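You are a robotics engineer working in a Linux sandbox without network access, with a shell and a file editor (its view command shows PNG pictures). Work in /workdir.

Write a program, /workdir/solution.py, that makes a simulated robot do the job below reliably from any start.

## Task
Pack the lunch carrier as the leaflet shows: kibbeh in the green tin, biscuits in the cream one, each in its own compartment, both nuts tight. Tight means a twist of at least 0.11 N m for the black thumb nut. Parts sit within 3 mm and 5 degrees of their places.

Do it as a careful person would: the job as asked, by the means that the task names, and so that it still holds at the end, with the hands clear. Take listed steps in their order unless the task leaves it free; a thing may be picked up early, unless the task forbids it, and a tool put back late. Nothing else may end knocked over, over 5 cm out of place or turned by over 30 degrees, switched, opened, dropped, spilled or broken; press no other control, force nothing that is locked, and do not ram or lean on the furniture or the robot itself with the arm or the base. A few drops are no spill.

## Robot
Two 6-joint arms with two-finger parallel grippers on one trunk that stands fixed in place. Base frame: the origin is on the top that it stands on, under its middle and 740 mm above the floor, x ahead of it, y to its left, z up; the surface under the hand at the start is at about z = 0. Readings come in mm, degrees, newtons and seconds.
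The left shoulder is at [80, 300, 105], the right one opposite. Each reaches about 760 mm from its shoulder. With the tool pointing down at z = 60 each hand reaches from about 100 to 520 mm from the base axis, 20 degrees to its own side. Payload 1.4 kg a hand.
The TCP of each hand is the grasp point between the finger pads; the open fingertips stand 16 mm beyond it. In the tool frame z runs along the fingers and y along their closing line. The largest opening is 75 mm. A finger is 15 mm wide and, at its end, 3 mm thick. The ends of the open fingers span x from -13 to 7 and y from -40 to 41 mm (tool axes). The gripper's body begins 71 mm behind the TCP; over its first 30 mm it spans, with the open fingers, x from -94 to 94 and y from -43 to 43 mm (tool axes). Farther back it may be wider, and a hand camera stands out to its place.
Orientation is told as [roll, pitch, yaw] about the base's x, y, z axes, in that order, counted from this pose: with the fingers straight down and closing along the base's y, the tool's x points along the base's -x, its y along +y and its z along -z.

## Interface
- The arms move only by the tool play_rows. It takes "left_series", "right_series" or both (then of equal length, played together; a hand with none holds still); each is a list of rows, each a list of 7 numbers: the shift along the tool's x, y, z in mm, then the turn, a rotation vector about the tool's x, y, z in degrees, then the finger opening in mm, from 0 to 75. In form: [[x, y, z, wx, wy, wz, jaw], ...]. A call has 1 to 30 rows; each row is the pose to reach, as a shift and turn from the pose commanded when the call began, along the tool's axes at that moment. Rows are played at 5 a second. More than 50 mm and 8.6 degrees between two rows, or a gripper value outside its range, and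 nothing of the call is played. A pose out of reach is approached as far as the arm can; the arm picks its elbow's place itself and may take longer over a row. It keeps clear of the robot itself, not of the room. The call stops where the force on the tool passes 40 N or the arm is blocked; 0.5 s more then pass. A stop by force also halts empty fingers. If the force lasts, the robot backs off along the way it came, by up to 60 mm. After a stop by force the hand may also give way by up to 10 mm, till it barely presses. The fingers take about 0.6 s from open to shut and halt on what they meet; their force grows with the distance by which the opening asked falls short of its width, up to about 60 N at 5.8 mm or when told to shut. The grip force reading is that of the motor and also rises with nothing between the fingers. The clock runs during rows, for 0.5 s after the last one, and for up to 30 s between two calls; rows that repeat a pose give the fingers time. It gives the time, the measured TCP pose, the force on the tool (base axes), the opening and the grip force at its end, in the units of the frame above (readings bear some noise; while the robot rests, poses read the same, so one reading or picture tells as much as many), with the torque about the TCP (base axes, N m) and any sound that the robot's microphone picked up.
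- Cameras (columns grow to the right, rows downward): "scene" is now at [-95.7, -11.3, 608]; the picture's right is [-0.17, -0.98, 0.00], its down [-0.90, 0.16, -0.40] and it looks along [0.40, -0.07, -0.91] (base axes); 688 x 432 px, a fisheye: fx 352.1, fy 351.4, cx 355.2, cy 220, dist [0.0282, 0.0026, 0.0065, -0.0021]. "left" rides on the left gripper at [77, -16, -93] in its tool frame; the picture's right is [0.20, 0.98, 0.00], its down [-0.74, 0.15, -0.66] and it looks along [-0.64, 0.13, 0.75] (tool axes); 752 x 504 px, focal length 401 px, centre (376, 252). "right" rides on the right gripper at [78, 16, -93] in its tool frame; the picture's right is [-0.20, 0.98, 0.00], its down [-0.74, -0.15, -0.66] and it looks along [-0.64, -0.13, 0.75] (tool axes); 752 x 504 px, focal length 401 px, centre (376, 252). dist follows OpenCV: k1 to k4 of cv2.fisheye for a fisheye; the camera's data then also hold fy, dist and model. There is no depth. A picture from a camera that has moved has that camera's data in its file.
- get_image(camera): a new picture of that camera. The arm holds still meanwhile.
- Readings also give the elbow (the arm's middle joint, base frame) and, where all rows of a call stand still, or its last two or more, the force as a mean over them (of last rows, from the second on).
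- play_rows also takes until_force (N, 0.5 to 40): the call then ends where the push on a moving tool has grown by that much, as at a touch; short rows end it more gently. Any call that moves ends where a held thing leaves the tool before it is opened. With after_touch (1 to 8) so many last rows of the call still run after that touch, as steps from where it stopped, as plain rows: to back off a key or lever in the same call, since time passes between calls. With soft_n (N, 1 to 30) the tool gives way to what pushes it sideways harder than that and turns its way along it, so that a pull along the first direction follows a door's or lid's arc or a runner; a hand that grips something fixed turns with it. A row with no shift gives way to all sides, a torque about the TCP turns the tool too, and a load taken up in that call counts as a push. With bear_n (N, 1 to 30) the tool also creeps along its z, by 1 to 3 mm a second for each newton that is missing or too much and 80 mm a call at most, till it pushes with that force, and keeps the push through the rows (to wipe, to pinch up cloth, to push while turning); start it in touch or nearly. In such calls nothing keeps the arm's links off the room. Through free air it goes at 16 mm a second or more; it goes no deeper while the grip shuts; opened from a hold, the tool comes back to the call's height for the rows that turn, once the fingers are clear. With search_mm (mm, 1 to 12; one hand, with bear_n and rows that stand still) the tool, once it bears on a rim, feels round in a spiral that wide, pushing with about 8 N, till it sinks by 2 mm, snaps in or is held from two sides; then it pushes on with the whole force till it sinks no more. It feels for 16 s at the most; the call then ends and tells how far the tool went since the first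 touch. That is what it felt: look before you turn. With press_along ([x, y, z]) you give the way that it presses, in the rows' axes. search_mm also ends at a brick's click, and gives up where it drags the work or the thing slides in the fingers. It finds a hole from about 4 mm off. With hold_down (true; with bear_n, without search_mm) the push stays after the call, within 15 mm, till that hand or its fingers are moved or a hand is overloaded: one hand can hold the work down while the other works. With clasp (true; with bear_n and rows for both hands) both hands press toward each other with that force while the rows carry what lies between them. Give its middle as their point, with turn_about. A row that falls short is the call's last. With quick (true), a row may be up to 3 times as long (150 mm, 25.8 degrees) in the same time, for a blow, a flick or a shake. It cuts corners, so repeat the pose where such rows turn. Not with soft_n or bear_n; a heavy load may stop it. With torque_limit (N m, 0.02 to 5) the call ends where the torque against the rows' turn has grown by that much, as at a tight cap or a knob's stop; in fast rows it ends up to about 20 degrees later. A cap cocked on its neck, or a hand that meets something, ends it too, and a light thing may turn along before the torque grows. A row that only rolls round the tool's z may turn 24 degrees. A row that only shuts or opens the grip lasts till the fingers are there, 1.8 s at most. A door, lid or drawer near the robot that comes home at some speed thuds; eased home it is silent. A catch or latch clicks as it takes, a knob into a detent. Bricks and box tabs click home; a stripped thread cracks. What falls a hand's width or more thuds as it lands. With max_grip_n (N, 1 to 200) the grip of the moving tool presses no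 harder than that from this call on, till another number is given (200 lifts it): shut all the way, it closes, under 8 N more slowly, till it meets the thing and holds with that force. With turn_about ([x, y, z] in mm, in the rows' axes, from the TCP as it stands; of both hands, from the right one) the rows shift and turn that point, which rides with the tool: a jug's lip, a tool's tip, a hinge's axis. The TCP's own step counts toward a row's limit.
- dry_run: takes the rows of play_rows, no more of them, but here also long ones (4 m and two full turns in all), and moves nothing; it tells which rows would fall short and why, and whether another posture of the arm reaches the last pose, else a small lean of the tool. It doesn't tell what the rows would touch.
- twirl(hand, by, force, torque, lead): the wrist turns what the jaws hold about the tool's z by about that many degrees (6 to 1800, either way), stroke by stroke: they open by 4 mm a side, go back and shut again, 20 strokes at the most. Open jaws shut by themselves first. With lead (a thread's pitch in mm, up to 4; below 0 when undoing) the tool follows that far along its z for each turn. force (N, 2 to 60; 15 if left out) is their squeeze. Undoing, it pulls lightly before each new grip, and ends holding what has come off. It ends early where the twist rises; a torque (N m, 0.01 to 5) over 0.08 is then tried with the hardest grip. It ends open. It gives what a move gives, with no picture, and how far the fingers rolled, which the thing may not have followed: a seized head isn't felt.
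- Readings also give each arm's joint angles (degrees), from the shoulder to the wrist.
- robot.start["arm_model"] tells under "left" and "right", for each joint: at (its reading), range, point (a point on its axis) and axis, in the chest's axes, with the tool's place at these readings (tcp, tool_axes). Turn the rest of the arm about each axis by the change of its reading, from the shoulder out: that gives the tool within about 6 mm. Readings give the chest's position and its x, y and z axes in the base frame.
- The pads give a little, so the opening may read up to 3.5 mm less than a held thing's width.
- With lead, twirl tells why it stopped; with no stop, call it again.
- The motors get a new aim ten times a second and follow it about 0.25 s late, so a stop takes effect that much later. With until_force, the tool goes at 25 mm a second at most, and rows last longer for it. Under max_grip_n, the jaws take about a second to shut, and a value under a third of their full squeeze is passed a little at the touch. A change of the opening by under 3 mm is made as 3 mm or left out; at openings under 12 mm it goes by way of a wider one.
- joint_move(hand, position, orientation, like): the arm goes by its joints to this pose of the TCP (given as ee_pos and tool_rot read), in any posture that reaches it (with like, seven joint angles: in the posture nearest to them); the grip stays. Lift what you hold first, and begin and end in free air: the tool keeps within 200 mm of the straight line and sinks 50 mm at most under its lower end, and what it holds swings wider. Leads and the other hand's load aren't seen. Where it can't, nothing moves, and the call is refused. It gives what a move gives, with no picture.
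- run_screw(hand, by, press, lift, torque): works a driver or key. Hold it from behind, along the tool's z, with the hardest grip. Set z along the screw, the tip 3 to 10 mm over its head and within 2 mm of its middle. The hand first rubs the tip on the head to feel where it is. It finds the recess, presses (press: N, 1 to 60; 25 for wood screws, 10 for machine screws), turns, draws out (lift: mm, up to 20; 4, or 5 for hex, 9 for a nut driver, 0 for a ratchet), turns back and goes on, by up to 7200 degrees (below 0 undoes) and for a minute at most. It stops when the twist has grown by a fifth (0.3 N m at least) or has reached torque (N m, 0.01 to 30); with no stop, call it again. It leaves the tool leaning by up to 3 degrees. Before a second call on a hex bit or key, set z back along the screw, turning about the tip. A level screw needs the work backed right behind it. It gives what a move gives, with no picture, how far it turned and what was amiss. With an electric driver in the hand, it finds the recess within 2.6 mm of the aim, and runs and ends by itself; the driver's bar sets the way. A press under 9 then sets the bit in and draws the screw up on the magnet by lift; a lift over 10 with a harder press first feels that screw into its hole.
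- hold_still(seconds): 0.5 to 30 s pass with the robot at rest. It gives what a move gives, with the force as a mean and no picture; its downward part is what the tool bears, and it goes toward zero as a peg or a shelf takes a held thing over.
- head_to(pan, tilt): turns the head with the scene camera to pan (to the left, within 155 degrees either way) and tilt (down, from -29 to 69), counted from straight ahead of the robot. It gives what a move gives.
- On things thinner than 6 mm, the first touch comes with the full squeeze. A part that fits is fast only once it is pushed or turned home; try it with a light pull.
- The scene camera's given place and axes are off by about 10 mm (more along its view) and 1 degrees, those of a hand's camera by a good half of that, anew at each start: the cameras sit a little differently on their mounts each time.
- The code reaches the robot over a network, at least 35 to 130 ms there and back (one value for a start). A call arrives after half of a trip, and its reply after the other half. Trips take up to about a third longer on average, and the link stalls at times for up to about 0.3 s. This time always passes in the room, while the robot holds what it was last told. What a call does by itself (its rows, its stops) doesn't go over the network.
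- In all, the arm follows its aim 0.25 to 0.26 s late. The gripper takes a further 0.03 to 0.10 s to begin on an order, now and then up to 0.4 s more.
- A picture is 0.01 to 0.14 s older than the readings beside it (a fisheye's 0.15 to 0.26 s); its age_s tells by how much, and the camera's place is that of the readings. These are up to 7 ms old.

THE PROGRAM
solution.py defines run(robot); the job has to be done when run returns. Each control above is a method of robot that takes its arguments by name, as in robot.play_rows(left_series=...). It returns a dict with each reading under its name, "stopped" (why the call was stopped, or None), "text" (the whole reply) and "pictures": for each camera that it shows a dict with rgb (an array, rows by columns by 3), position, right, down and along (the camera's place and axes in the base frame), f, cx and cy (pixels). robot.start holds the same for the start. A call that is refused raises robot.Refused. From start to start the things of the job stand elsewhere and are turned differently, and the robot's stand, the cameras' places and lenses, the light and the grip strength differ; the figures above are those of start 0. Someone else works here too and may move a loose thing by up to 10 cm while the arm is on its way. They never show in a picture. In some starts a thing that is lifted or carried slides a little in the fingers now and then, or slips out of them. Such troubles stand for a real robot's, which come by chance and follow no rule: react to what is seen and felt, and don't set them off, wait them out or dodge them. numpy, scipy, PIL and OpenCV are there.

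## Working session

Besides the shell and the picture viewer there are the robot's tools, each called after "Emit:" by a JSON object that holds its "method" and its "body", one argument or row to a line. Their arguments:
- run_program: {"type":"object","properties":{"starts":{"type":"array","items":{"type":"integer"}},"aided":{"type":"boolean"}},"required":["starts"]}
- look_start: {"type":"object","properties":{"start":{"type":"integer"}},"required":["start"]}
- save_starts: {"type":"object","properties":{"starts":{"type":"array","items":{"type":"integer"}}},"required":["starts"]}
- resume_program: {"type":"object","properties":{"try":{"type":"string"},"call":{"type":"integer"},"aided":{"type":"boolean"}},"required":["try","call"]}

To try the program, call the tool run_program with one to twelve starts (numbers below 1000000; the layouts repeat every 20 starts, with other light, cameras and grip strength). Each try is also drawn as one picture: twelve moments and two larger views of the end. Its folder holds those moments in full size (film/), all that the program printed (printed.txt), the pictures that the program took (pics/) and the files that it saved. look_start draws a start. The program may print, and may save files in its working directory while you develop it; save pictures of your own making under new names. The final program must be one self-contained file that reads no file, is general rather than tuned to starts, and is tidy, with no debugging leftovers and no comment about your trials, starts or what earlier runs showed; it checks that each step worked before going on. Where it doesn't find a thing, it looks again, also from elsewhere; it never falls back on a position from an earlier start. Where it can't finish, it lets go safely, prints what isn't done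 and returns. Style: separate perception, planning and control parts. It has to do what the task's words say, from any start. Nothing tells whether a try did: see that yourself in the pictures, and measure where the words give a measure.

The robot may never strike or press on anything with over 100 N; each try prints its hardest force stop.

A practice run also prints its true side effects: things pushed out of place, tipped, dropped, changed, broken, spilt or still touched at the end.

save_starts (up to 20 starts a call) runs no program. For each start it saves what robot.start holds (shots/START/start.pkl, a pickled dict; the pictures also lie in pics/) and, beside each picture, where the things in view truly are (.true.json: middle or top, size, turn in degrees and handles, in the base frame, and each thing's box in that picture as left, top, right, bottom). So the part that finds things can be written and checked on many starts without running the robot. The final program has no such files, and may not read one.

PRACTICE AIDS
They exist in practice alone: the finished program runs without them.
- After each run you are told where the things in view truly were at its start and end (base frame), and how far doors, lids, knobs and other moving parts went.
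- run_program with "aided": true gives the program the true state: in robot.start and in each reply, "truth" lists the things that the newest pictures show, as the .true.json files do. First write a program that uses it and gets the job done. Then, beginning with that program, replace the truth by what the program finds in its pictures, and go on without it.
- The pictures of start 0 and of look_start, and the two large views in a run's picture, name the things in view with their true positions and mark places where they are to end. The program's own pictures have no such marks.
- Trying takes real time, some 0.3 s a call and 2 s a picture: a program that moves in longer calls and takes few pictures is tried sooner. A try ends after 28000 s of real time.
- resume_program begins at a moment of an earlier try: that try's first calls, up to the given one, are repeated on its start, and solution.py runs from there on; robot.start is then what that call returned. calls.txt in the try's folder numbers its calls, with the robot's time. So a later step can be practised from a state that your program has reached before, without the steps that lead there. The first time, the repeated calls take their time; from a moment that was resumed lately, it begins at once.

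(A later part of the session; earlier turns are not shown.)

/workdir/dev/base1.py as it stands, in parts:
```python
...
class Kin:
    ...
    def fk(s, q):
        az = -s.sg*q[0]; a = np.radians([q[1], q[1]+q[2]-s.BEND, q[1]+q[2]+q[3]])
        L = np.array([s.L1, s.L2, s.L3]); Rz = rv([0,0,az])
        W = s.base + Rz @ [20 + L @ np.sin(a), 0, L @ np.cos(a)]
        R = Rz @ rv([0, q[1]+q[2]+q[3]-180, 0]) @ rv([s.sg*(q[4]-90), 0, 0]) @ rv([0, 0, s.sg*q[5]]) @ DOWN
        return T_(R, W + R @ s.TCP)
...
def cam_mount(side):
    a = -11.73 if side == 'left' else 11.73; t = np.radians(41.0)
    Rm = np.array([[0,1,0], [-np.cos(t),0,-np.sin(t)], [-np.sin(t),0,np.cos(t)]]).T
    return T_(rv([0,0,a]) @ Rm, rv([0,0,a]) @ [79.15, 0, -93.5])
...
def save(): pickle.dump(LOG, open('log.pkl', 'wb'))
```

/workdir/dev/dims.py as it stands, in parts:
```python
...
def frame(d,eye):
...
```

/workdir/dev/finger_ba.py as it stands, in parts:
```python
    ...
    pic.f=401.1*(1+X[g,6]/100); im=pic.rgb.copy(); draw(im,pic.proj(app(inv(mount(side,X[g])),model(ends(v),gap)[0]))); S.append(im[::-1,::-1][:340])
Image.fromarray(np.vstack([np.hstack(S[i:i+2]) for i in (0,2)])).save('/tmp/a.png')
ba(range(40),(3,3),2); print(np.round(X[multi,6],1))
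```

```bash
cd /workdir; cat > src/a_geometry.py <<'EOF'
"""Packs the lunch carrier: two filled tins, lid, handle and two tight thumb nuts.

Lengths are in mm and angles in degrees. A pose is a 4x4 matrix in the robot's base frame.
A part's own frame has its origin in the middle of its underside and its x along the posts' line.
"""
import itertools
from dataclasses import dataclass, field

import cv2
import numpy as np

# ======================================================================================
# Geometry
# ======================================================================================

UP = np.array([0.0, 0.0, 1.0])
TOOL_DOWN = np.diag([-1.0, 1.0, -1.0])
SIDES = ("left", "right")


def rotation(vector):
    """Rotation matrix of a rotation vector."""
    return cv2.Rodrigues(np.radians(np.asarray(vector, float)))[0]


def rotation_vector(matrix):
    return np.degrees(cv2.Rodrigues(np.ascontiguousarray(matrix))[0].ravel())


def about_x(angle):
    return rotation([angle, 0, 0])


def about_y(angle):
    return rotation([0, angle, 0])


def about_z(angle):
    return rotation([0, 0, angle])


def pose_of(turn=None, place=(0, 0, 0)):
    pose = np.eye(4)
    if turn is not None:
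        pose[:3, :3] = turn
    pose[:3, 3] = place
    return pose


def shift(x=0.0, y=0.0, z=0.0):
    return pose_of(place=(x, y, z))


def twist(step):
    """Pose of a shift (first three numbers) and a rotation vector (last three)."""
    return pose_of(rotation(step[3:6]), step[:3])


def untwist(pose):
    return np.concatenate([pose[:3, 3], rotation_vector(pose[:3, :3])])


def inverse(pose):
    return pose_of(pose[:3, :3].T, -pose[:3, :3].T @ pose[:3, 3])


def apply(pose, points):
    return np.asarray(points, float) @ pose[:3, :3].T + pose[:3, 3]


def length(vectors):
    return np.linalg.norm(vectors, axis=-1)


def unit(vectors):
    return vectors / (length(vectors)[..., None] + 1e-12)


def wrap(angle, period=360.0):
    return (angle + period / 2) % period - period / 2


def bearing(vector):
    return float(np.degrees(np.arctan2(vector[1], vector[0])))


def yaw_of(pose):
    return bearing(pose[:3, 0])


def tilt_of(pose):
    return float(np.degrees(np.arccos(np.clip(pose[2, 2], -1, 1))))


def upright(place, yaw=0.0):
    return pose_of(about_z(yaw), place)


def turned_about(pose, point, vector):
    """The pose after a rotation about a point, both given in the base frame."""
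    turn = rotation(vector)
    return pose_of(turn, point - turn @ point) @ pose


def gap_between(first, second):
    """Distance and angle between two poses."""
    step = untwist(inverse(first) @ second)
    return length(step[:3]), length(step[3:])


def blend(first, second, share):
    """The pose a share of the straight way from one pose to another."""
    return first @ twist(share * untwist(inverse(first) @ second))


def tool_turn(yaw, pitch=0.0, roll=0.0):
    """Tool orientation: fingers down, leaned away from the hand camera by pitch, turned by yaw."""
    return about_z(yaw) @ about_y(-pitch) @ about_x(roll) @ TOOL_DOWN


class Kinematics:
    """One arm's chain: turntable, three joints in a plane, a sideways wrist joint and the roll."""

    UPPER_ARM, FOREARM, WRIST_LINK, ELBOW_BEND, SHOULDER_OFFSET = 264.0, 252.3, 74.0, 13.76, 20.0
    WRIST_TO_TCP = np.array([44.0, 0.0, 166.2])
    LOW = np.array([-148.0, -88.0, 24.0, -88.0, 2.0, -118.0])
    HIGH = np.array([173.0, 118.0, 175.0, 88.0, 178.0, 118.0])

    def __init__(self, side):
        self.sign = 1 if side == "left" else -1
        self.base = np.array([60.0, 300.0 * self.sign, 105.0])

    def joint_places(self, joints):
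        """Shoulder, elbow, forearm's end and wrist centre."""
        slopes = np.radians(np.cumsum(joints[1:4]) - [0, self.ELBOW_BEND, 0])
        links = np.array([self.UPPER_ARM, self.FOREARM, self.WRIST_LINK])
        out = self.SHOULDER_OFFSET + np.concatenate([[0], np.cumsum(links * np.sin(slopes))])
        up = np.concatenate([[0], np.cumsum(links * np.cos(slopes))])
        azimuth = np.radians(-self.sign * joints[0])
        return self.base + np.stack([out * np.cos(azimuth), out * np.sin(azimuth), up], 1)

    def forward(self, joints):
        turn = (about_z(-self.sign * joints[0]) @ about_y(np.sum(joints[1:4]) - 180)
                @ about_x(self.sign * (joints[4] - 90)) @ about_z(self.sign * joints[5]) @ TOOL_DOWN)
        return pose_of(turn, self.joint_places(joints)[3] + turn @ self.WRIST_TO_TCP)

    def solve(self, pose):
        """Joint angles for a tool pose, or None if it is too far; the limits are not checked."""
        wrist = pose[:3, 3] - pose[:3, :3] @ self.WRIST_TO_TCP - self.base
        azimuth = bearing(wrist)
        local = about_z(-azimuth) @ pose[:3, :3]
        sideways = np.degrees(np.arcsin(np.clip(local[1, 2], -1, 1)))
        slope = np.degrees(np.arctan2(local[0, 2], local[2, 2])) % 360
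        out = np.hypot(*wrist[:2]) - self.SHOULDER_OFFSET - self.WRIST_LINK * np.sin(np.radians(slope))
        up = wrist[2] - self.WRIST_LINK * np.cos(np.radians(slope))
        cosine = ((out ** 2 + up ** 2 - self.UPPER_ARM ** 2 - self.FOREARM ** 2)
                  / (2 * self.UPPER_ARM * self.FOREARM))
        if abs(cosine) > 1:
            return None
        bend = np.arccos(cosine)
        shoulder = np.degrees(np.arctan2(out, up) - np.arctan2(self.FOREARM * np.sin(bend),
                                                               self.UPPER_ARM + self.FOREARM * cosine))
        elbow = np.degrees(bend) + self.ELBOW_BEND
        roll = bearing(((about_y(slope - 180) @ about_x(sideways)).T @ local @ TOOL_DOWN)[:, 0])
        return np.array([-self.sign * azimuth, shoulder, elbow, slope - shoulder - elbow,
                         90 + self.sign * sideways, self.sign * roll])

    def margin(self, joints):
        """How far the nearest joint is from its limit; below zero when out of reach."""
        if joints is None:
            return -99.0
        return float(min(np.min(joints - self.LOW), np.min(self.HIGH - joints)))


def nominal_camera_mount(side):
    """Pose of a hand camera (x right, y down, z along its view) in the tool frame, as designed."""
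    swing = about_z(-11.73 if side == "left" else 11.73)
    return pose_of(swing @ about_y(-41.0) @ about_z(90.0), swing @ [79.15, 0.0, -93.5])
EOF
cat > dev/devlog.py <<'EOF'

# ---------------- development only ----------------
import pickle, time, traceback
np.set_printoptions(suppress=True, precision=1, linewidth=200)
class Logged:
    def __init__(s, robot):
        s._r = robot; s.start = robot.start; s.Refused = robot.Refused; s.log = [dict(call='start', kw={}, out=s._strip(robot.start))]; s.truth = robot.start.get('truth')
    def _strip(s, o):
        o = dict(o)
        if o.get('pictures'): o['pictures'] = {k: {a: b for a, b in p.items() if a != 'rgb'} for k, p in o['pictures'].items()}
        return o
    def __getattr__(s, name):
        f = getattr(s._r, name)
        def call(**kw):
            try: o = f(**kw)
            except s._r.Refused as e:
                s.log.append(dict(call=name, kw=kw, refused=str(e))); raise
            s.log.append(dict(call=name, kw=kw, out=s._strip(o)))
            if o.get('truth'): s.truth = o['truth']
            return o
        return call
    def note(s, **kw): s.log[-1].setdefault('notes', []).append(kw)
    def things(s, name):
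        t = s.truth; t = t['things'] if isinstance(t, dict) else t
        return [x for x in t if name in x['name']]
def run(robot):
    r = Logged(robot)
    try: experiment(r)
    except Exception: print(traceback.format_exc()[-1500:])
    finally: pickle.dump(r.log, open('log.pkl', 'wb'))
EOF
cat > dev/exparm.py <<'EOF'

CAL = {0: {'left': [-0.201, -0.29, -0.006, -0.534, -1.598, 4.104, -2.102, 4.423, -2.026], 'right': [0.902, -0.796, 0.19, 0.185, 2.161, -1.781, 1.347, 3.674, -3.358]}}
class XArm:
    def __init__(s, robot, side, cal, jaw=None):
        s.r = robot; s.side = side; s.k = Kinematics(side); s.cal = np.array(cal); s.take(robot.start); s.cmd = s.read.copy(); s.jaw = 75 if jaw is None else jaw
    def true_of(s, T): return shift(*s.cal[6:]) @ s.k.forward(s.k.solve(T) + s.cal[:6])
    def read_of(s, T): return s.k.forward(s.k.solve(shift(*-s.cal[6:]) @ T) - s.cal[:6])
    @property
    def pose(s): return s.true_of(s.read)
    @property
    def aim(s): return s.true_of(s.cmd)
    def take(s, o):
        s.o = o; a = o[s.side+'_tool_rot']; s.read = pose_of(about_z(a[2]) @ about_y(a[1]) @ about_x(a[0]) @ TOOL_DOWN, o[s.side+'_ee_pos'])
    def show(s, tag=''):
        o = s.o; extra = [f'{k}: {v}' for k, v in o.items() if 'reach' in k or 'sound' in k or 'hear' in k]
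        print(len(s.r.log)-1, tag, s.side[0], 'at', s.pose[:3,3], 'lag', s.read[:3,3]-s.cmd[:3,3], rotation_vector(s.read[:3,:3] @ s.cmd[:3,:3].T), 'F', o[s.side+'_force'], 'M', o[s.side+'_moment'], 'gap', o[s.side+'_finger_gap'], o[s.side+'_finger_force'], o['stopped'] or '', *extra)
    def play(s, Ts, jaw=None, tag=None, raw=False, **kw):
        if jaw is not None: s.jaw = jaw
        if not raw: Ts = [s.read_of(T) for T in Ts]
        for i in range(0, len(Ts), 30):
            rows = [[*map(float, untwist(inverse(s.cmd) @ T)), float(s.jaw)] for T in Ts[i:i+30]]
            o = s.r.play_rows(**{s.side+'_series': rows}, **kw); s.take(o); s.cmd = Ts[i:i+30][-1].copy()
            bad = o['stopped'] or any('reach' in k for k in o)
            if bad or (tag is not None and i+30 >= len(Ts)): s.show(tag or '')
            if bad: s.cmd = s.read.copy(); break
        return o
    def grip(s, jaw, n=1, **kw): return s.play([s.cmd]*n, jaw=jaw, raw=True, **kw)
    def line(s, T, step=25, **kw):
        A = s.aim; d, a = gap_between(A, T); n = int(max(1, np.ceil(d/step), np.ceil(a/7)))
        return s.play([blend(A, T, k/n) for k in range(1, n+1)], **kw)
    def joint(s, T, **kw):
        q0 = s.k.solve(s.cmd); q1 = s.k.solve(s.read_of(T)); n = 1
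        assert s.k.margin(q1) > 0, ('unreachable', T[:3,3], q1)
        while True:
            Ts = [s.k.forward(q0+(q1-q0)*k/n) for k in range(n+1)]
            if all(np.all(np.array(gap_between(a, b)) < (40, 8)) for a, b in zip(Ts, Ts[1:])): break
            n += 1
        return s.play(Ts[1:], raw=True, **kw)
    def settle(s, T, n=4, tol=0.3, gain=1.0, tag=None):
        W = s.read_of(T)
        for i in range(n):
            d, a = gap_between(s.read, W)
            if d < tol and a < tol/2: break
            s.play([s.cmd @ twist(gain*untwist(inverse(s.read) @ W))], raw=True)
        if tag: print(len(s.r.log)-1, tag, 'settled', i, 'err', s.read[:3,3]-W[:3,3], rotation_vector(s.read[:3,:3] @ W[:3,:3].T), 'lag', s.read[:3,3]-s.cmd[:3,3])
    def shot(s): s.r.get_image(camera=s.side); print(len(s.r.log)-1, 'picture', s.side)
def tell(r, *names):
    r.get_image(camera='scene')
    print('  truth', [(t['name'][:10], t['centre'], t['yaw'], t['tilt']) for n in names for t in r.things(n)])
def grasp_pose(place, yaw, pitch=0): return pose_of(tool_turn(yaw, pitch), place)
EOF
cat > mkexp.sh <<'EOF'
#!/bin/bash
# usage: mkexp.sh exp/file.py
cat src/a_geometry.py dev/exparm.py $1 dev/devlog.py > solution.py; python -c "import ast;ast.parse(open('solution.py').read())"
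EOF
chmod +x mkexp.sh
cat > exp/e1.py <<'EOF'
def experiment(r):
    L = XArm(r, 'left', CAL[0]['left']); R = XArm(r, 'right', CAL[0]['right'])
    T = grasp_pose([260, 200, 130], -30)
    L.joint(T, tag='go')
    for ax in range(3):
        out = []; p0 = L.read[:3,3].copy()
        for d in [.5]*8+[-.5]*12:
            L.play([shift(*(np.eye(3)[ax]*d)) @ L.cmd], raw=True); out.append(np.round(L.read[:3,3]-p0,1).tolist())
        print(ax, [o[ax] for o in out], out[7], out[-1])
    for p in ([250,180,120],[300,220,100],[280,200,125]):
        T = grasp_pose(p, -30); L.line(T, tag='line')
        for i in range(5): L.settle(T, n=1, tol=0.05, tag='s')
EOF
./mkexp.sh exp/e1.py; python - <<'EOF'
import sys; sys.path.insert(0,'/workdir/dev'); sys.path.insert(0,'/workdir/src')
import base1, a_geometry as g, numpy as np
for side in ('left','right'):
    print(abs(base1.cam_mount(side)-g.nominal_camera_mount(side)).max())
    q=np.array([10,20,70,60,80,30.]); T=g.Kinematics(side).forward(q); print(abs(T-base1.Kin(side).fk(q)).max(), g.Kinematics(side).solve(T))
EOF
```

```text
1.4210854715202004e-14
1.1368683772161603e-13 [10. 20. 70. 60. 80. 30.]
1.4210854715202004e-14
1.1368683772161603e-13 [10. 20. 70. 60. 80. 30.]
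```

Emit:
{"method": "run_program", "body": {
  "starts": [0],
  "aided": true
}}

```text
start 0: the program ran to its end; ended at 61 s after 79 calls; force stops 0; side effects: none; picture: runs/006_start0/film.png
truly, at the start (base frame, mm): lunch carrier frame middle [216.0, 31.0, 56.0], turned -1.0 degrees; enamel tin middle [256.0, 302.0, 28.0], turned 120.0 degrees; enamel tin middle [426.0, 300.0, 28.0], turned -90.0 degrees; kibbeh ball middle [154.0, -101.0, 13.0], turned -18.0 degrees; maamoul biscuit middle [237.0, -173.0, 21.0], turned -90.0 degrees; kibbeh ball middle [307.0, -108.0, 21.0], turned -90.0 degrees; maamoul biscuit middle [307.0, -173.0, 21.0], turned -90.0 degrees; kibbeh ball middle [400.0, 0.0, 13.0], turned 87.0 degrees; maamoul biscuit middle [401.0, -169.0, 21.0], turned -36.0 degrees; kibbeh ball middle [472.0, 25.0, 13.0], turned -31.0 degrees; maamoul biscuit middle [419.0, 132.0, 13.0], turned -26.0 degrees; carrier lid middle [425.0, -293.0, 22.0], turned -90.0 degrees; carrying handle middle [315.0, -283.0, 35.0], turned -90.0 degrees; black thumb nut middle [252.0, -255.0, 18.0], turned 6.0 degrees; black thumb nut middle [205.0, -327.0, 18.0], turned -176.0 degrees; tin board middle [350.0, 300.0, 4.0], turned -90.0 degrees
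truly, at the end (base frame, mm): lunch carrier frame middle [216.0, 31.0, 56.0], turned -1.0 degrees; enamel tin middle [256.0, 302.0, 28.0], turned 120.0 degrees; enamel tin middle [426.0, 300.0, 28.0], turned -90.0 degrees; kibbeh ball middle [154.0, -101.0, 13.0], turned -18.0 degrees; maamoul biscuit middle [237.0, -173.0, 21.0], turned -90.0 degrees; kibbeh ball middle [307.0, -108.0, 21.0], turned -90.0 degrees; maamoul biscuit middle [307.0, -173.0, 21.0], turned -90.0 degrees; kibbeh ball middle [400.0, 0.0, 13.0], turned 87.0 degrees; maamoul biscuit middle [401.0, -169.0, 21.0], turned -36.0 degrees; kibbeh ball middle [472.0, 25.0, 13.0], turned -31.0 degrees; maamoul biscuit middle [419.0, 132.0, 13.0], turned -26.0 degrees; carrier lid middle [425.0, -293.0, 22.0], turned -90.0 degrees; carrying handle middle [315.0, -283.0, 35.0], turned -90.0 degrees; black thumb nut middle [252.0, -255.0, 18.0], turned 6.0 degrees; black thumb nut middle [205.0, -327.0, 18.0], turned -176.0 degrees; pastry board middle [345.0, -228.0, 4.0], turned -90.0 degrees
1 go l at [260.8 199.5 129.9] lag [ 0.8 -0.5 -0.2] [-0.2  0.   0.2] F [3.1, -1.2, 1.7] M [0.02, 0.03, 0.05] gap 75.0 0.1 
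0 [-0.3, -0.3, -0.7, -0.4, 0.8, 2.2, 2.1, 2.4, 2.3, 2.3, 0.7, 0.8, 0.6, 0.5, -0.6, -0.6, -1.7, -2.7, -2.7, -3.2] [2.4, 0.2, 0.0] [-3.2, 0.1, -0.3]
1 [1.2, 1.2, 1.6, 2.8, 3.3, 3.6, 3.6, 3.7, 3.9, 3.6, 3.4, 2.6, 1.4, 1.4, 1.4, 0.2, 0.2, 0.1, 0.1, -1.1] [-0.5, 3.7, -0.4] [0.5, -1.1, 0.9]
2 [0.3, 0.3, 0.3, 1.1, 1.8, 1.8, 2.6, 2.6, 2.6, 2.1, 2.0, 2.0, 1.9, 1.3, 1.3, 0.0, -1.1, -1.1, -1.1, -2.0] [0.4, -0.8, 2.6] [-0.8, -0.6, -2.0]
62 line l at [249.  180.5 120.8] lag [-1.   0.5  0.8] [-0.2  0.2 -0.1] F [-0.3, 1.5, 0.9] M [0.04, 0.04, -0.02] gap 75.0 0.0 
63 s settled 0 err [-1.1  0.5 -0.1] [ 0.2  0.3 -0.2] lag [-2.1  0.9  0.7]
64 s settled 0 err [ 0.3 -0.  -0.1] [-0.  -0.1  0.2] lag [-1.9  0.9  0.7]
65 s settled 0 err [ 0.8 -0.4 -0.5] [-0.1 -0.2  0.2] lag [-1.1  0.4  0.2]
66 s settled 0 err [ 0.7 -0.  -0.4] [-0.2 -0.1 -0.2] lag [-0.4  0.4 -0.2]
67 s settled 0 err [ 0.3 -0.3 -0.5] [ 0.2 -0.2 -0.2] lag [-0.1  0.  -0.7]
68 line l at [298.3 223.7 100.6] lag [-1.7  3.7  0.6] [0.  0.  0.2] F [-0.7, -0.5, 0.6] M [0.03, 0.0, 0.05] gap 75.0 0.1 
69 s settled 0 err [ 1.2 -0.8  0.4] [ 0.1 -0.1 -0. ] lag [-0.5  2.8  1.1]
70 s settled 0 err [ 0.3 -0.5 -0.8] [0.1 0.1 0. ] lag [-0.3  2.3  0.3]
71 s settled 0 err [ 0.2 -0.5 -0.8] [0.1 0.1 0. ] lag [-0.1  1.8 -0.5]
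72 s settled 0 err [ 1.  -1.   0.3] [-0.3  0.   0. ] lag [ 0.9  0.7 -0.2]
73 s settled 0 err [-0.7 -0.3  0. ] [-0.3  0.1  0. ] lag [ 0.2  0.4 -0.1]
74 line l at [280.5 201.8 124. ] lag [ 0.5  1.8 -0.9] [0.2 0.3 0. ] F [0.2, -0.7, -1.9] M [-0.01, -0.02, -0.02] gap 75.0 0.0 
75 s settled 0 err [-0.  -0.4 -0.1] [-0.3 -0.1 -0.1] lag [ 0.5  1.5 -1.1]
76 s settled 0 err [-0.2 -0.9  1. ] [ 0.1 -0.1 -0.2] lag [ 0.2  0.6 -0.1]
77 s settled 0 err [0.1 0.1 0.9] [ 0.1 -0.1  0.1] lag [0.3 0.7 0.8]
78 s settled 0 err [-0.1  0.   0.1] [ 0.1 -0.1  0.1] lag [0.2 0.8 0.9]
79 s settled 0 err [-0.   0.2 -0. ] [-0.3  0.4  0.2] lag [0.2 1.  0.8]
```

```bash
cd /workdir; cat > exp/e2.py <<'EOF'
def experiment(r):
    L = XArm(r, 'left', CAL[0]['left']); R = XArm(r, 'right', CAL[0]['right'])
    tin = upright([256, 302, 8], -60); G = tin @ grasp_pose([0, -20, 20], 90)
    L.jaw = 20
    L.joint(shift(z=70) @ G); L.settle(shift(z=70) @ G); L.shot()
    L.line(shift(z=15) @ G); L.settle(shift(z=15) @ G, 2); L.line(G, step=8, tag='down'); L.shot()
    L.grip(0, tag='shut'); tell(r, 'enamel')
    L.line(shift(z=90) @ G, step=15, tag='lift'); L.shot(); tell(r, 'enamel')
    rel = inverse(G) @ tin
    F = upright([216, 31, 0], -1)
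    P = F @ upright([0,0,118], 180) @ inverse(rel)
    print(L.k.solve(P))
    L.joint(shift(z=20) @ L.aim); L.joint(P); L.settle(P, tag='over'); L.shot(); tell(r, 'enamel', 'frame')
    R.joint(grasp_pose([230, -130, 170], 80, 20)); R.shot()
    P = shift(z=-22) @ P; L.line(P, step=8); L.settle(P, tag='near'); L.shot(); R.shot(); tell(r, 'enamel', 'frame')
EOF
./mkexp.sh exp/e2.py
cat > dev/show.py <<'EOF'
import sys, glob, numpy as np, cv2
from PIL import Image
# usage: show.py run cols "call[,x0,y0,x1,y1,zoom[,gamma]]" | "call@scale" ...  (hand pictures upright)
run=glob.glob(f'/workdir/runs/{sys.argv[1]}*')[0]; cols=int(sys.argv[2]); ims=[]
for a in sys.argv[3:]:
    sc=1
    if '@' in a: a,sc=a.split('@'); sc=float(sc)
    v=a.split(','); f=sorted(glob.glob(f'{run}/pics/{v[0].zfill(3)}_*.png') or glob.glob(f'{run}/pics/{v[0]}*.png'))[0]; im=np.array(Image.open(f).convert('RGB'))
    if im.shape[0]==504: im=im[::-1,::-1]
    if len(v)>1:
        x0,y0,x1,y1=map(int,v[1:5]); sc=float(v[5]); im=im[y0:y1,x0:x1]
        if len(v)>6: im=(255*(im/255.)**float(v[6])).astype(np.uint8)
    im=cv2.resize(np.ascontiguousarray(im),None,fx=sc,fy=sc,interpolation=cv2.INTER_CUBIC if sc>=1 else cv2.INTER_AREA)
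    cv2.putText(im,f.split('/')[-1][:-4],(3,12),0,0.45,(255,0,255),1); ims.append(im)
w=max(i.shape[1] for i in ims); h=max(i.shape[0] for i in ims)
S=np.zeros((h*((len(ims)+cols-1)//cols),w*cols,3),np.uint8)
for k,im in enumerate(ims): S[(k//cols)*h:(k//cols)*h+im.shape[0],(k%cols)*w:(k%cols)*w+im.shape[1]]=im
Image.fromarray(S).save('/tmp/a.png')
EOF
```

```text
(no output)
```

Emit:
{"method": "run_program", "body": {
  "starts": [0],
  "aided": true
}}

```text
start 0: the program ran to its end; ended at 25 s after 34 calls; force stops 0; side effects: lunch tin is still touched; picture: runs/007_start0/film.png
truly, at the start (base frame, mm): lunch carrier frame middle [216.0, 31.0, 56.0], turned -1.0 degrees; enamel tin middle [256.0, 302.0, 28.0], turned 120.0 degrees; enamel tin middle [426.0, 300.0, 28.0], turned -90.0 degrees; kibbeh ball middle [154.0, -101.0, 13.0], turned -18.0 degrees; maamoul biscuit middle [237.0, -173.0, 21.0], turned -90.0 degrees; kibbeh ball middle [307.0, -108.0, 21.0], turned -90.0 degrees; maamoul biscuit middle [307.0, -173.0, 21.0], turned -90.0 degrees; kibbeh ball middle [400.0, 0.0, 13.0], turned 87.0 degrees; maamoul biscuit middle [401.0, -169.0, 21.0], turned -36.0 degrees; kibbeh ball middle [472.0, 25.0, 13.0], turned -31.0 degrees; maamoul biscuit middle [419.0, 132.0, 13.0], turned -26.0 degrees; carrier lid middle [425.0, -293.0, 22.0], turned -90.0 degrees; carrying handle middle [315.0, -283.0, 35.0], turned -90.0 degrees; black thumb nut middle [252.0, -255.0, 18.0], turned 6.0 degrees; black thumb nut middle [205.0, -327.0, 18.0], turned -176.0 degrees; tin board middle [350.0, 300.0, 4.0], turned -90.0 degrees
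truly, at the end (base frame, mm): lunch carrier frame middle [216.0, 31.0, 56.0], turned -1.0 degrees; enamel tin middle [214.0, 30.0, 131.0], turned -1.0 degrees; enamel tin middle [426.0, 300.0, 28.0], turned -90.0 degrees; kibbeh ball middle [154.0, -101.0, 13.0], turned -18.0 degrees; maamoul biscuit middle [237.0, -173.0, 21.0], turned -90.0 degrees; kibbeh ball middle [307.0, -108.0, 21.0], turned -90.0 degrees; maamoul biscuit middle [307.0, -173.0, 21.0], turned -90.0 degrees; kibbeh ball middle [400.0, 0.0, 13.0], turned 87.0 degrees; maamoul biscuit middle [401.0, -169.0, 21.0], turned -36.0 degrees; kibbeh ball middle [472.0, 25.0, 13.0], turned -31.0 degrees; maamoul biscuit middle [419.0, 132.0, 13.0], turned -26.0 degrees; carrier lid middle [425.0, -293.0, 22.0], turned -90.0 degrees; carrying handle middle [315.0, -283.0, 35.0], turned -90.0 degrees; black thumb nut middle [252.0, -255.0, 18.0], turned 6.0 degrees; black thumb nut middle [205.0, -327.0, 18.0], turned -176.0 degrees; pastry board middle [345.0, -228.0, 4.0], turned -90.0 degrees
M [0.0, 0.05, -0.04] gap 2.2 60.1 
  truth [('enamel tin', [255.0, 304.0, 28.0], 120.0, 0), ('enamel tin', [426.0, 300.0, 28.0], -90.0, 0)]
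14 lift l at [237.3 291.5 116.6] lag [-1.4 -0.5 -1.4] [ 0. -0.  0.] F [-0.2, 0.7, -2.7] M [-0.03, 0.03, -0.02] gap 2.2 60.0 
15 picture left
  truth [('enamel tin', [255.0, 303.0, 117.0], 120.0, 0), ('enamel tin', [426.0, 300.0, 28.0], -90.0, 0)]
[ 62.   13.1  87.   79.9  90.  -29. ]
22 over settled 3 err [-0.5  0.5 -0.1] [0.1 0.1 0. ] lag [-0.2 -0.4 -0.7]
23 picture left
  truth [('enamel tin', [214.0, 30.0, 134.0], -1.0, 1), ('enamel tin', [426.0, 300.0, 28.0], -90.0, 0), ('lunch carr', [216.0, 31.0, 56.0], -1.0, 0)]
25  r at [ 271.7 -150.   168.8] lag [ 42.5 -19.9  -1.7] [ -4.2   3.3 -16.4] F [2.5, 1.2, 0.8] M [-0.01, -0.01, 0.02] gap 75.0 0.1  right hand out of reach, approached as far as the arm can: row 9 (row 9: the arm would meet the other arm; short by 7.0 mm and 2.0 degrees)
26 picture right
27  l at [216.1  52.2 134.9] lag [-0.2  1.1 18.9] [0.2 0.2 0. ] F [-1.2, 1.9, -1.0] M [0.03, -0.01, 0.0] gap 2.2 59.8  left hand out of reach, approached as far as the arm can: row 1 (row 1: the arm would meet the other arm; short by 5.0 mm and 0.0 degrees)
28  l at [216.2  52.3 135. ] lag [-0.1  1.2 19. ] [0.2 0.2 0. ] F [-0.2, -1.0, -1.9] M [0.06, 0.0, -0.01] gap 2.2 60.0  left hand out of reach, approached as far as the arm can: row 1 (row 1: the arm would meet the other arm; short by 19.0 mm and 0.0 degrees)
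29  l at [216.2  52.3 135. ] lag [-0.1  1.2 19. ] [0.2 0.2 0. ] F [-0.2, -0.9, -1.5] M [0.07, 0.0, 0.07] gap 2.2 59.7  left hand out of reach, approached as far as the arm can: row 1 (row 1: the arm would meet the other arm; short by 19.0 mm and 0.0 degrees)
30  l at [216.2  52.3 135. ] lag [-0.1  1.2 19. ] [0.2 0.2 0. ] F [0.2, -1.1, -1.7] M [0.03, -0.02, 0.04] gap 2.2 59.8  left hand out of reach, approached as far as the arm can: row 1 (row 1: the arm would meet the other arm; short by 21.0 mm and 0.0 degrees)
31  l at [216.2  52.3 135. ] lag [-0.1  1.2 19. ] [0.2 0.2 0. ] F [0.2, -0.6, -1.9] M [0.05, -0.01, 0.0] gap 2.2 60.0  left hand out of reach, approached as far as the arm can: row 1 (row 1: the arm would meet the other arm; short by 18.0 mm and 0.0 degrees)
31 near settled 3 err [-0.1  1.2 19. ] [0.2 0.2 0. ] lag [0. 0. 0.]
32 picture left
33 picture right
  truth [('enamel tin', [214.0, 30.0, 131.0], -1.0, 1), ('enamel tin', [426.0, 300.0, 28.0], -90.0, 0), ('lunch carr', [216.0, 31.0, 56.0], -1.0, 0)]
```

```bash
cd /workdir; head -8 runs/007_start0/printed.txt; python dev/show.py 007 2 11 23 26 32; ls runs/007_start0/pics | grep png | tr '\n' ' '
```

```text
6 picture left
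10 down l at [237.6 293.1  28.2] lag [-1.1  1.1  0.2] [ 0. -0.  0.] F [-0.3, -0.1, 1.8] M [-0.02, 0.01, 0.01] gap 20.4 0.0 
11 picture left
12 shut l at [237.5 292.7  27.7] lag [-1.2  0.7 -0.3] [ 0. -0.  0.] F [0.4, -0.3, 1.2] M [0.0, 0.05, -0.04] gap 2.2 60.1 
  truth [('enamel tin', [255.0, 304.0, 28.0], 120.0, 0), ('enamel tin', [426.0, 300.0, 28.0], -90.0, 0)]
14 lift l at [237.3 291.5 116.6] lag [-1.4 -0.5 -1.4] [ 0. -0.  0.] F [-0.2, 0.7, -2.7] M [-0.03, 0.03, -0.02] gap 2.2 60.0 
15 picture left
  truth [('enamel tin', [255.0, 303.0, 117.0], 120.0, 0), ('enamel tin', [426.0, 300.0, 28.0], -90.0, 0)]
000_left.png 000_right.png 000_scene.png 006_left.png 012_left.png 014_scene.png 016_left.png 017_scene.png 025_left.png 026_scene.png 028_right.png 035_left.png 036_right.png 037_scene.png Traceback (most recent call last):
  File "/workdir/dev/show.py", line 8, in <module>
    v=a.split(','); f=sorted(glob.glob(f'{run}/pics/{v[0].zfill(3)}_*.png') or glob.glob(f'{run}/pics/{v[0]}*.png'))[0]; im=np.array(Image.open(f).convert('RGB'))
                      ~~~~~~~~~~~~~~~~~~~~~~~~~~~~~~~~~~~~~~~~~~~~~~~~~~~~~~~~~~~~~~~~~~~~~~~~~~~~~~~~~~~~~~~~~~~~~~^^^
IndexError: list index out of range
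```

View /tmp/a.png

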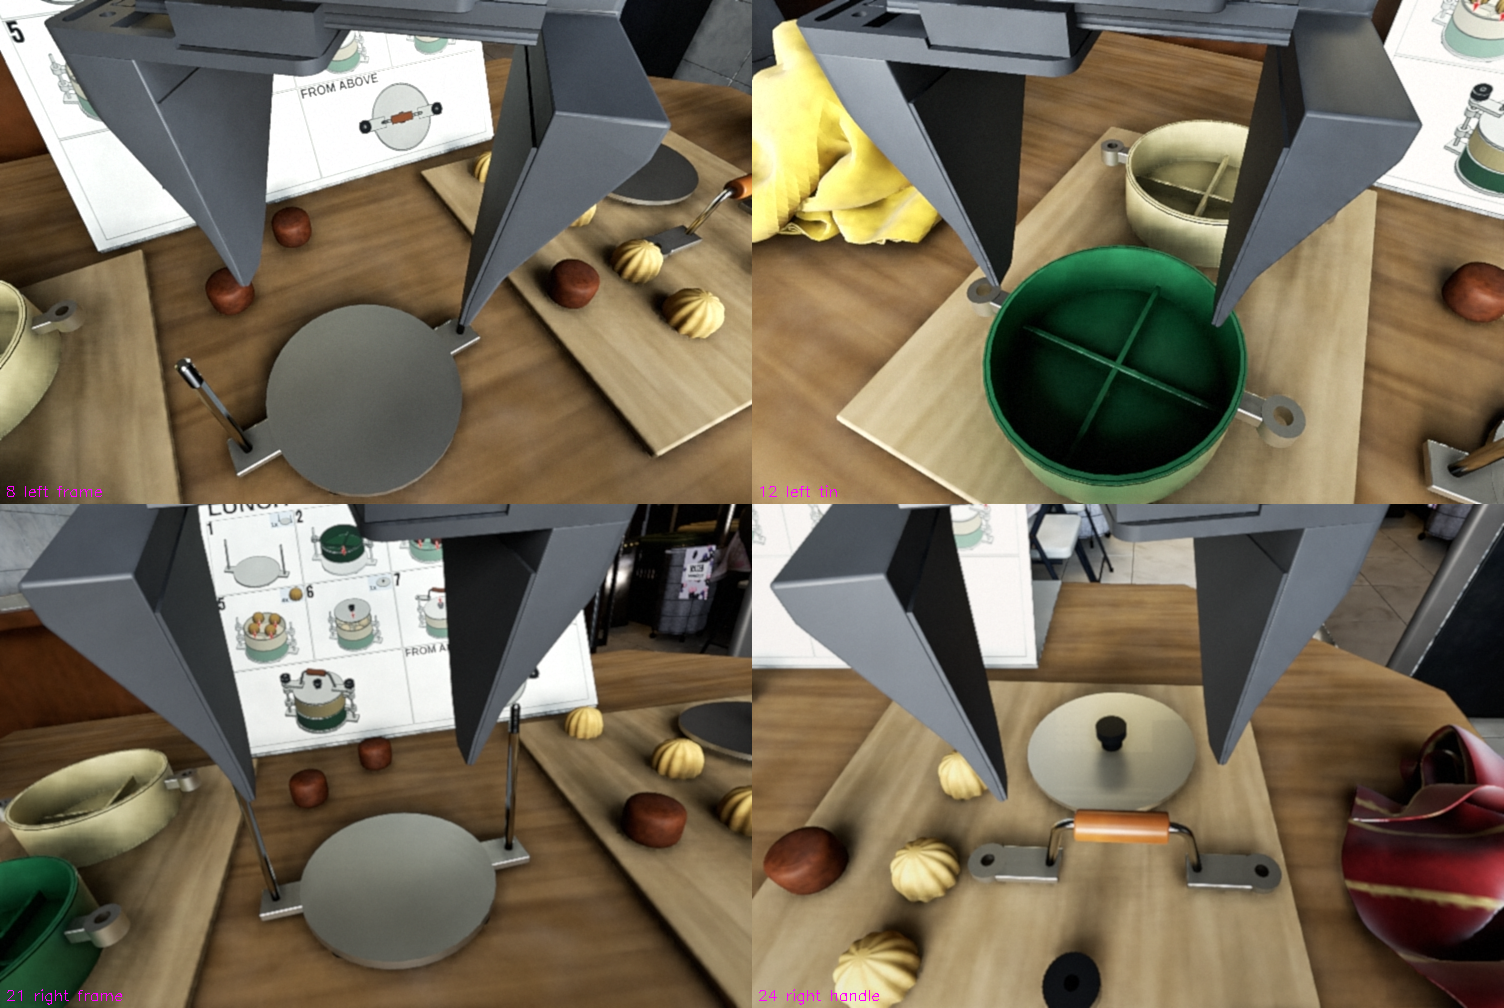

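```bash
cd /workdir; cat > dev/logs.py <<'EOF'
import glob, pickle, re, numpy as np
from PIL import Image
def rundir(run):
    return sorted(glob.glob(f'/workdir/runs/{run}*'))[0]
def load(run):
    d=rundir(run); L=pickle.load(open(d+'/log.pkl','rb'))
    files=sorted(glob.glob(d+'/pics/*.png'), key=lambda f:int(re.match(r'\d+',f.split('/')[-1])[0]))
    by={k:[f for f in files if f.endswith(k+'.png')] for k in ('left','right','scene')}
    need={k:sum(k in (l.get('out',{}).get('pictures') or {}) for l in L) for k in by}
    for k in by: by[k]=by[k][len(by[k])-need[k]:]
    for l in L:
        for k,p in (l.get('out',{}).get('pictures') or {}).items(): p['file']=by[k].pop(0)
    return L
def rgb(p): return np.array(Image.open(p['file']).convert('RGB'))
EOF
cat > dev/show.py <<'EOF'
import sys; sys.path.insert(0,'/workdir/dev')
import logs, numpy as np, cv2
from PIL import Image
# usage: show.py run cols "call[,x0,y0,x1,y1,zoom[,gamma]]" | "call@scale" ...  (hand pictures upright; call = index in my log)
L=logs.load(sys.argv[1]); cols=int(sys.argv[2]); ims=[]
for a in sys.argv[3:]:
    sc=1
    if '@' in a: a,sc=a.split('@'); sc=float(sc)
    v=a.split(','); k,p=list(L[int(v[0])]['out']['pictures'].items())[0]; im=logs.rgb(p)
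    if im.shape[0]==504: im=im[::-1,::-1]
    if len(v)>1:
        x0,y0,x1,y1=map(int,v[1:5]); sc=float(v[5]); im=im[y0:y1,x0:x1]
        if len(v)>6: im=(255*(im/255.)**float(v[6])).astype(np.uint8)
    im=cv2.resize(np.ascontiguousarray(im),None,fx=sc,fy=sc,interpolation=cv2.INTER_CUBIC if sc>=1 else cv2.INTER_AREA)
    cv2.putText(im,v[0]+' '+k,(3,12),0,0.45,(255,0,255),1); ims.append(im)
w=max(i.shape[1] for i in ims); h=max(i.shape[0] for i in ims)
S=np.zeros((h*((len(ims)+cols-1)//cols),w*cols,3),np.uint8)
for k,im in enumerate(ims): S[(k//cols)*h:(k//cols)*h+im.shape[0],(k%cols)*w:(k%cols)*w+im.shape[1]]=im
Image.fromarray(S).save('/tmp/a.png')
EOF
rm /tmp/a.png; python dev/show.py 007 2 11 23 26 32; sed -n 5,16p runs/007_start0/calls.txt
```

```text
5 4.6 s play_rows
6 4.6 s get_image
7 5.8 s play_rows
8 6.5 s play_rows
9 7.2 s play_rows
10 8.4 s play_rows
11 8.4 s get_image
12 9.4 s play_rows
13 9.4 s get_image
14 11.4 s play_rows
15 11.4 s get_image
16 11.5 s get_image
```

View /tmp/a.png

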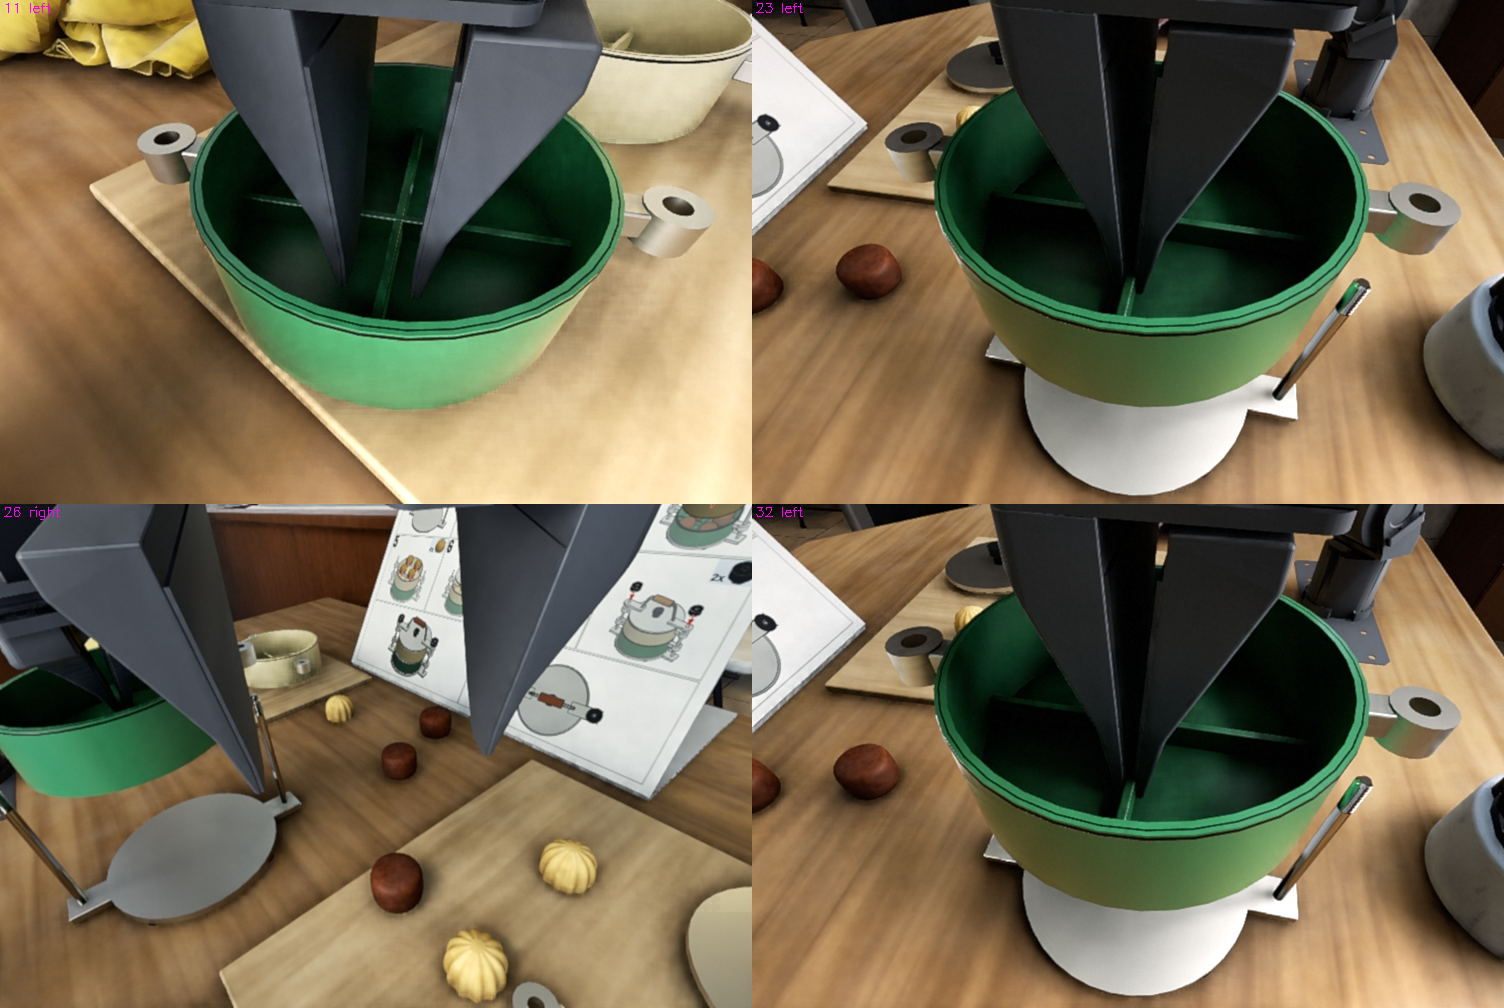

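```bash
cd /workdir; cat > exp/e3.py <<'EOF'
def experiment(r):
    L = XArm(r, 'left', CAL[0]['left'], jaw=0)
    P0 = shift(2, 1, -20) @ L.pose
    for dx, dy, yaw in [(0,0,0),(1.5,0,0),(-1.5,0,0),(0,1.5,0),(0,-1.5,0),(3,0,0),(0,3,0),(0,0,1.2),(0,0,2.5)]:
        P = shift(dx, dy) @ turned_about(P0, np.array([216,31,0]), [0,0,yaw])
        L.line(P, step=8); L.settle(P, 3); print('--', dx, dy, yaw, (L.pose[:3,3]-P0[:3,3]), rotation_vector(L.pose[:3,:3] @ P0[:3,:3].T))
        A = L.aim
        L.play([shift(z=-k*1.5) @ A for k in range(1, 9)], tag='push'); tell(r, 'enamel', 'frame')
        L.line(A, step=4)
    L.shot()
EOF
sed -i "s/print('  truth', .*/print('  truth', [(t['centre'], t['yaw'], t['tilt']) for n in names for t in r.things(n)])/" dev/exparm.py
./mkexp.sh exp/e3.py
```

```text
(no output)
```

Emit:
{"method": "resume_program", "body": {
  "try": "007_start0",
  "call": 22,
  "aided": true
}}

```text
start 0: the program ran to its end; ended at 78 s after 64 calls; force stops 0; side effects: lunch tin is still touched; picture: runs/008_start0/film.png
truly, at the start (base frame, mm): lunch carrier frame middle [216.0, 31.0, 56.0], turned -1.0 degrees; enamel tin middle [256.0, 302.0, 28.0], turned 120.0 degrees; enamel tin middle [426.0, 300.0, 28.0], turned -90.0 degrees; kibbeh ball middle [154.0, -101.0, 13.0], turned -18.0 degrees; maamoul biscuit middle [237.0, -173.0, 21.0], turned -90.0 degrees; kibbeh ball middle [307.0, -108.0, 21.0], turned -90.0 degrees; maamoul biscuit middle [307.0, -173.0, 21.0], turned -90.0 degrees; kibbeh ball middle [400.0, 0.0, 13.0], turned 87.0 degrees; maamoul biscuit middle [401.0, -169.0, 21.0], turned -36.0 degrees; kibbeh ball middle [472.0, 25.0, 13.0], turned -31.0 degrees; maamoul biscuit middle [419.0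, 132.0, 13.0], turned -26.0 degrees; carrier lid middle [425.0, -293.0, 22.0], turned -90.0 degrees; carrying handle middle [315.0, -283.0, 35.0], turned -90.0 degrees; black thumb nut middle [252.0, -255.0, 18.0], turned 6.0 degrees; black thumb nut middle [205.0, -327.0, 18.0], turned -176.0 degrees; tin board middle [350.0, 300.0, 4.0], turned -90.0 degrees
truly, at the end (base frame, mm): lunch carrier frame middle [215.0, 31.0, 56.0], turned -1.0 degrees; enamel tin middle [218.0, 31.0, 116.0], turned 1.0 degrees; enamel tin middle [426.0, 300.0, 28.0], turned -90.0 degrees; kibbeh ball middle [154.0, -101.0, 13.0], turned -18.0 degrees; maamoul biscuit middle [237.0, -173.0, 21.0], turned -90.0 degrees; kibbeh ball middle [307.0, -108.0, 21.0], turned -90.0 degrees; maamoul biscuit middle [307.0, -173.0, 21.0], turned -90.0 degrees; kibbeh ball middle [400.0, 0.0, 13.0], turned 87.0 degrees; maamoul biscuit middle [401.0, -169.0, 21.0], turned -36.0 degrees; kibbeh ball middle [472.0, 25.0, 13.0], turned -31.0 degrees; maamoul biscuit middle [419.0, 132.0, 13.0], turned -26.0 degrees; carrier lid middle [425.0, -293.0, 22.0], turned -90.0 degrees; carrying handle middle [315.0, -283.0, 35.0], turned -90.0 degrees; black thumb nut middle [252.0, -255.0, 18.0], turned 6.0 degrees; black thumb nut middle [205.0, -327.0, 18.0], turned -176.0 degrees; pastry board middle [345.0, -228.0, 4.0], turned -90.0 degrees
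[ 0.5 -1.   0.2] [-0. -0. -0.]
5 push l at [218.4  51.3 106.4] lag [-0.5 -0.8  0.2] [ 0.2  0.2 -0.1] F [-0.6, 0.2, 0.0] M [0.06, -0.01, 0.0] gap 2.2 59.8 
  truth [([217.0, 31.0, 103.0], -1.0, 1), ([426.0, 300.0, 28.0], -90.0, 0), ([216.0, 31.0, 56.0], -1.0, 0)]
-- 1.5 0 0 [ 1.  -0.2 -0.7] [ 0.1 -0.1 -0.2]
12 push l at [218.4  51.4 106.6] lag [-1.  -0.3  0.9] [-0.   0.1 -0.4] F [1.1, -0.4, -0.7] M [0.03, 0.03, 0.0] gap 2.2 60.1 
  truth [([217.0, 31.0, 103.0], -1.0, 1), ([426.0, 300.0, 28.0], -90.0, 0), ([216.0, 31.0, 56.0], -1.0, 0)]
-- -1.5 0 0 [-1.  -0.5  0.5] [-0.1  0.   0.1]
19 push l at [217.1  53.1 106.6] lag [0.5 0.7 0.1] [ 0.1  0.1 -0.2] F [0.4, -3.2, 0.2] M [0.08, 0.02, 0.01] gap 2.2 59.8 
  truth [([215.0, 32.0, 103.0], -1.0, 1), ([426.0, 300.0, 28.0], -90.0, 0), ([216.0, 31.0, 56.0], -1.0, 0)]
-- 0 1.5 0 [-0.3  1.9 -0.5] [ 0.1 -0.   0.1]
26 push l at [217.4  52.3 105.7] lag [-0.1 -1.1 -0.6] [-0.1 -0.  -0.2] F [-0.2, -1.3, -0.6] M [0.03, -0.01, -0.05] gap 2.2 59.8 
  truth [([216.0, 32.0, 102.0], -1.0, 1), ([426.0, 300.0, 28.0], -90.0, 0), ([216.0, 31.0, 56.0], -1.0, 0)]
-- 0 -1.5 0 [-0.1 -2.2 -0.7] [ 0.1 -0.2  0.3]
33 push l at [218.7  51.5 106. ] lag [0.1 1.1 0.8] [0.5 0.1 0. ] F [0.0, -0.3, -0.5] M [0.06, -0.04, 0.01] gap 2.2 59.7 
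  truth [([216.0, 31.0, 103.0], -1.0, 1), ([426.0, 300.0, 28.0], -90.0, 0), ([216.0, 31.0, 56.0], -1.0, 0)]
-- 3 0 0 [ 2.5  0.1 -0.4] [ 0.3 -0.3  0.4]
40 push l at [219.2  52.7 106.5] lag [-1.1 -0.4  0.8] [-0.1  0.3  0. ] F [-0.7, -0.2, -0.3] M [0.05, -0.05, -0.06] gap 2.2 59.8 
  truth [([217.0, 31.0, 103.0], -1.0, 1), ([426.0, 300.0, 28.0], -90.0, 0), ([216.0, 31.0, 56.0], -1.0, 0)]
-- 0 3 0 [-0.2  2.9 -0.7] [-0.2 -0.1  0.2]
47 push l at [218.9  54.6 108.3] lag [ 1.6 -1.   2.8] [-0.3 -0.6  0.4] F [-0.6, -0.5, 5.2] M [-0.08, -0.31, 0.05] gap 2.4 59.8 
  truth [([217.0, 34.0, 105.0], 0.0, 3), ([426.0, 300.0, 28.0], -90.0, 0), ([216.0, 31.0, 56.0], -1.0, 1)]
-- 0 0 1.2 [-0.9  1.6 -0.6] [0.2 0.1 1.4]
54 push l at [220.   53.1 107.4] lag [ 1.9 -0.4  2. ] [-0. -1. -0.] F [-0.3, -1.4, 5.1] M [-0.12, -0.34, -0.05] gap 2.4 60.0 
  truth [([219.0, 32.0, 104.0], 0.0, 4), ([426.0, 300.0, 28.0], -90.0, 0), ([217.0, 31.0, 57.0], -1.0, 1)]
-- 0 0 2.5 [-1.1  0.4  0.4] [-0.2 -0.   2.5]
61 push l at [218.1  53.9 108.7] lag [1.3 0.8 2.4] [-0.1 -0.5 -0.3] F [-1.9, 1.3, 3.9] M [-0.13, -0.31, -0.15] gap 2.4 60.0 
  truth [([217.0, 33.0, 106.0], 1.0, 3), ([426.0, 300.0, 28.0], -90.0, 0), ([216.0, 31.0, 56.0], -1.0, 0)]
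64 picture left
```

```bash
cd /workdir; sed -n 20,30p runs/008_start0/calls.txt; cat > exp/e4.py <<'EOF'
def experiment(r):
    L = XArm(r, 'left', CAL[0]['left'], jaw=0); R = XArm(r, 'right', CAL[0]['right'])
    A = L.pose
    L.line(shift(z=-68) @ A, step=6, tag='low'); tell(r, 'enamel', 'frame')
    for i in range(4):
        L.line(shift(z=-3) @ L.aim, step=2, tag='step')
    tell(r, 'enamel', 'frame')
    L.grip(16, tag='open'); L.line(shift(z=120) @ L.aim, tag='up'); L.grip(75); L.shot(); tell(r, 'enamel', 'frame')
    home = {a.side: grasp_pose([260, a.k.sign*300, 170], 0, 15) for a in (L, R)}
    for a, p, yaw, pitch, comp in [(L, [400,0,0], -41, 10, 135), (L, [472,25,0], -34, 20, 45), (R, [154,-101,0], 65, 0, -135), (R, [307,-108,8], 100, 0, -45)]:
        G = grasp_pose(np.array(p)+[0,0,21], yaw, pitch); a.jaw = 52
        up = grasp_pose([*(a.k.base[:2] + unit(G[:2,3]-a.k.base[:2])*min(400, length(G[:2,3]-a.k.base[:2]))), 170], yaw, 20)
        a.joint(up); a.joint(shift(z=50) @ G); a.settle(shift(z=50) @ G, 1); a.shot(); a.line(G, step=12)
        a.grip(0, max_grip_n=3.5, tag='shut'); a.grip(0, tag='still'); a.line(shift(z=50) @ G, step=12, tag='lifted'); a.shot(); a.joint(up)
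        P = upright([216,31,13], comp-1) @ grasp_pose([33,0,23], 180, pitch)
        a.joint(shift(z=115) @ P); a.settle(shift(z=115) @ P, 2); a.shot(); a.line(shift(z=30) @ P, step=15); a.settle(shift(z=30) @ P, 2); tell(r, 'kibbeh'); a.line(P, step=6, tag='in'); a.shot()
        a.grip(a.o[a.side+'_finger_gap']+7, tag='open'); a.line(shift(z=115) @ P); a.shot(); tell(r, 'kibbeh', 'frame')
        a.joint(home[a.side])
EOF
./mkexp.sh exp/e4.py
```

```text
20 17.5 s play_rows
21 18.2 s play_rows
22 19.0 s play_rows
23 20.1 s play_rows
24 20.9 s play_rows
25 21.6 s play_rows
26 22.4 s play_rows
27 24.5 s play_rows
28 24.6 s get_image
29 25.9 s play_rows
30 26.7 s play_rows
```

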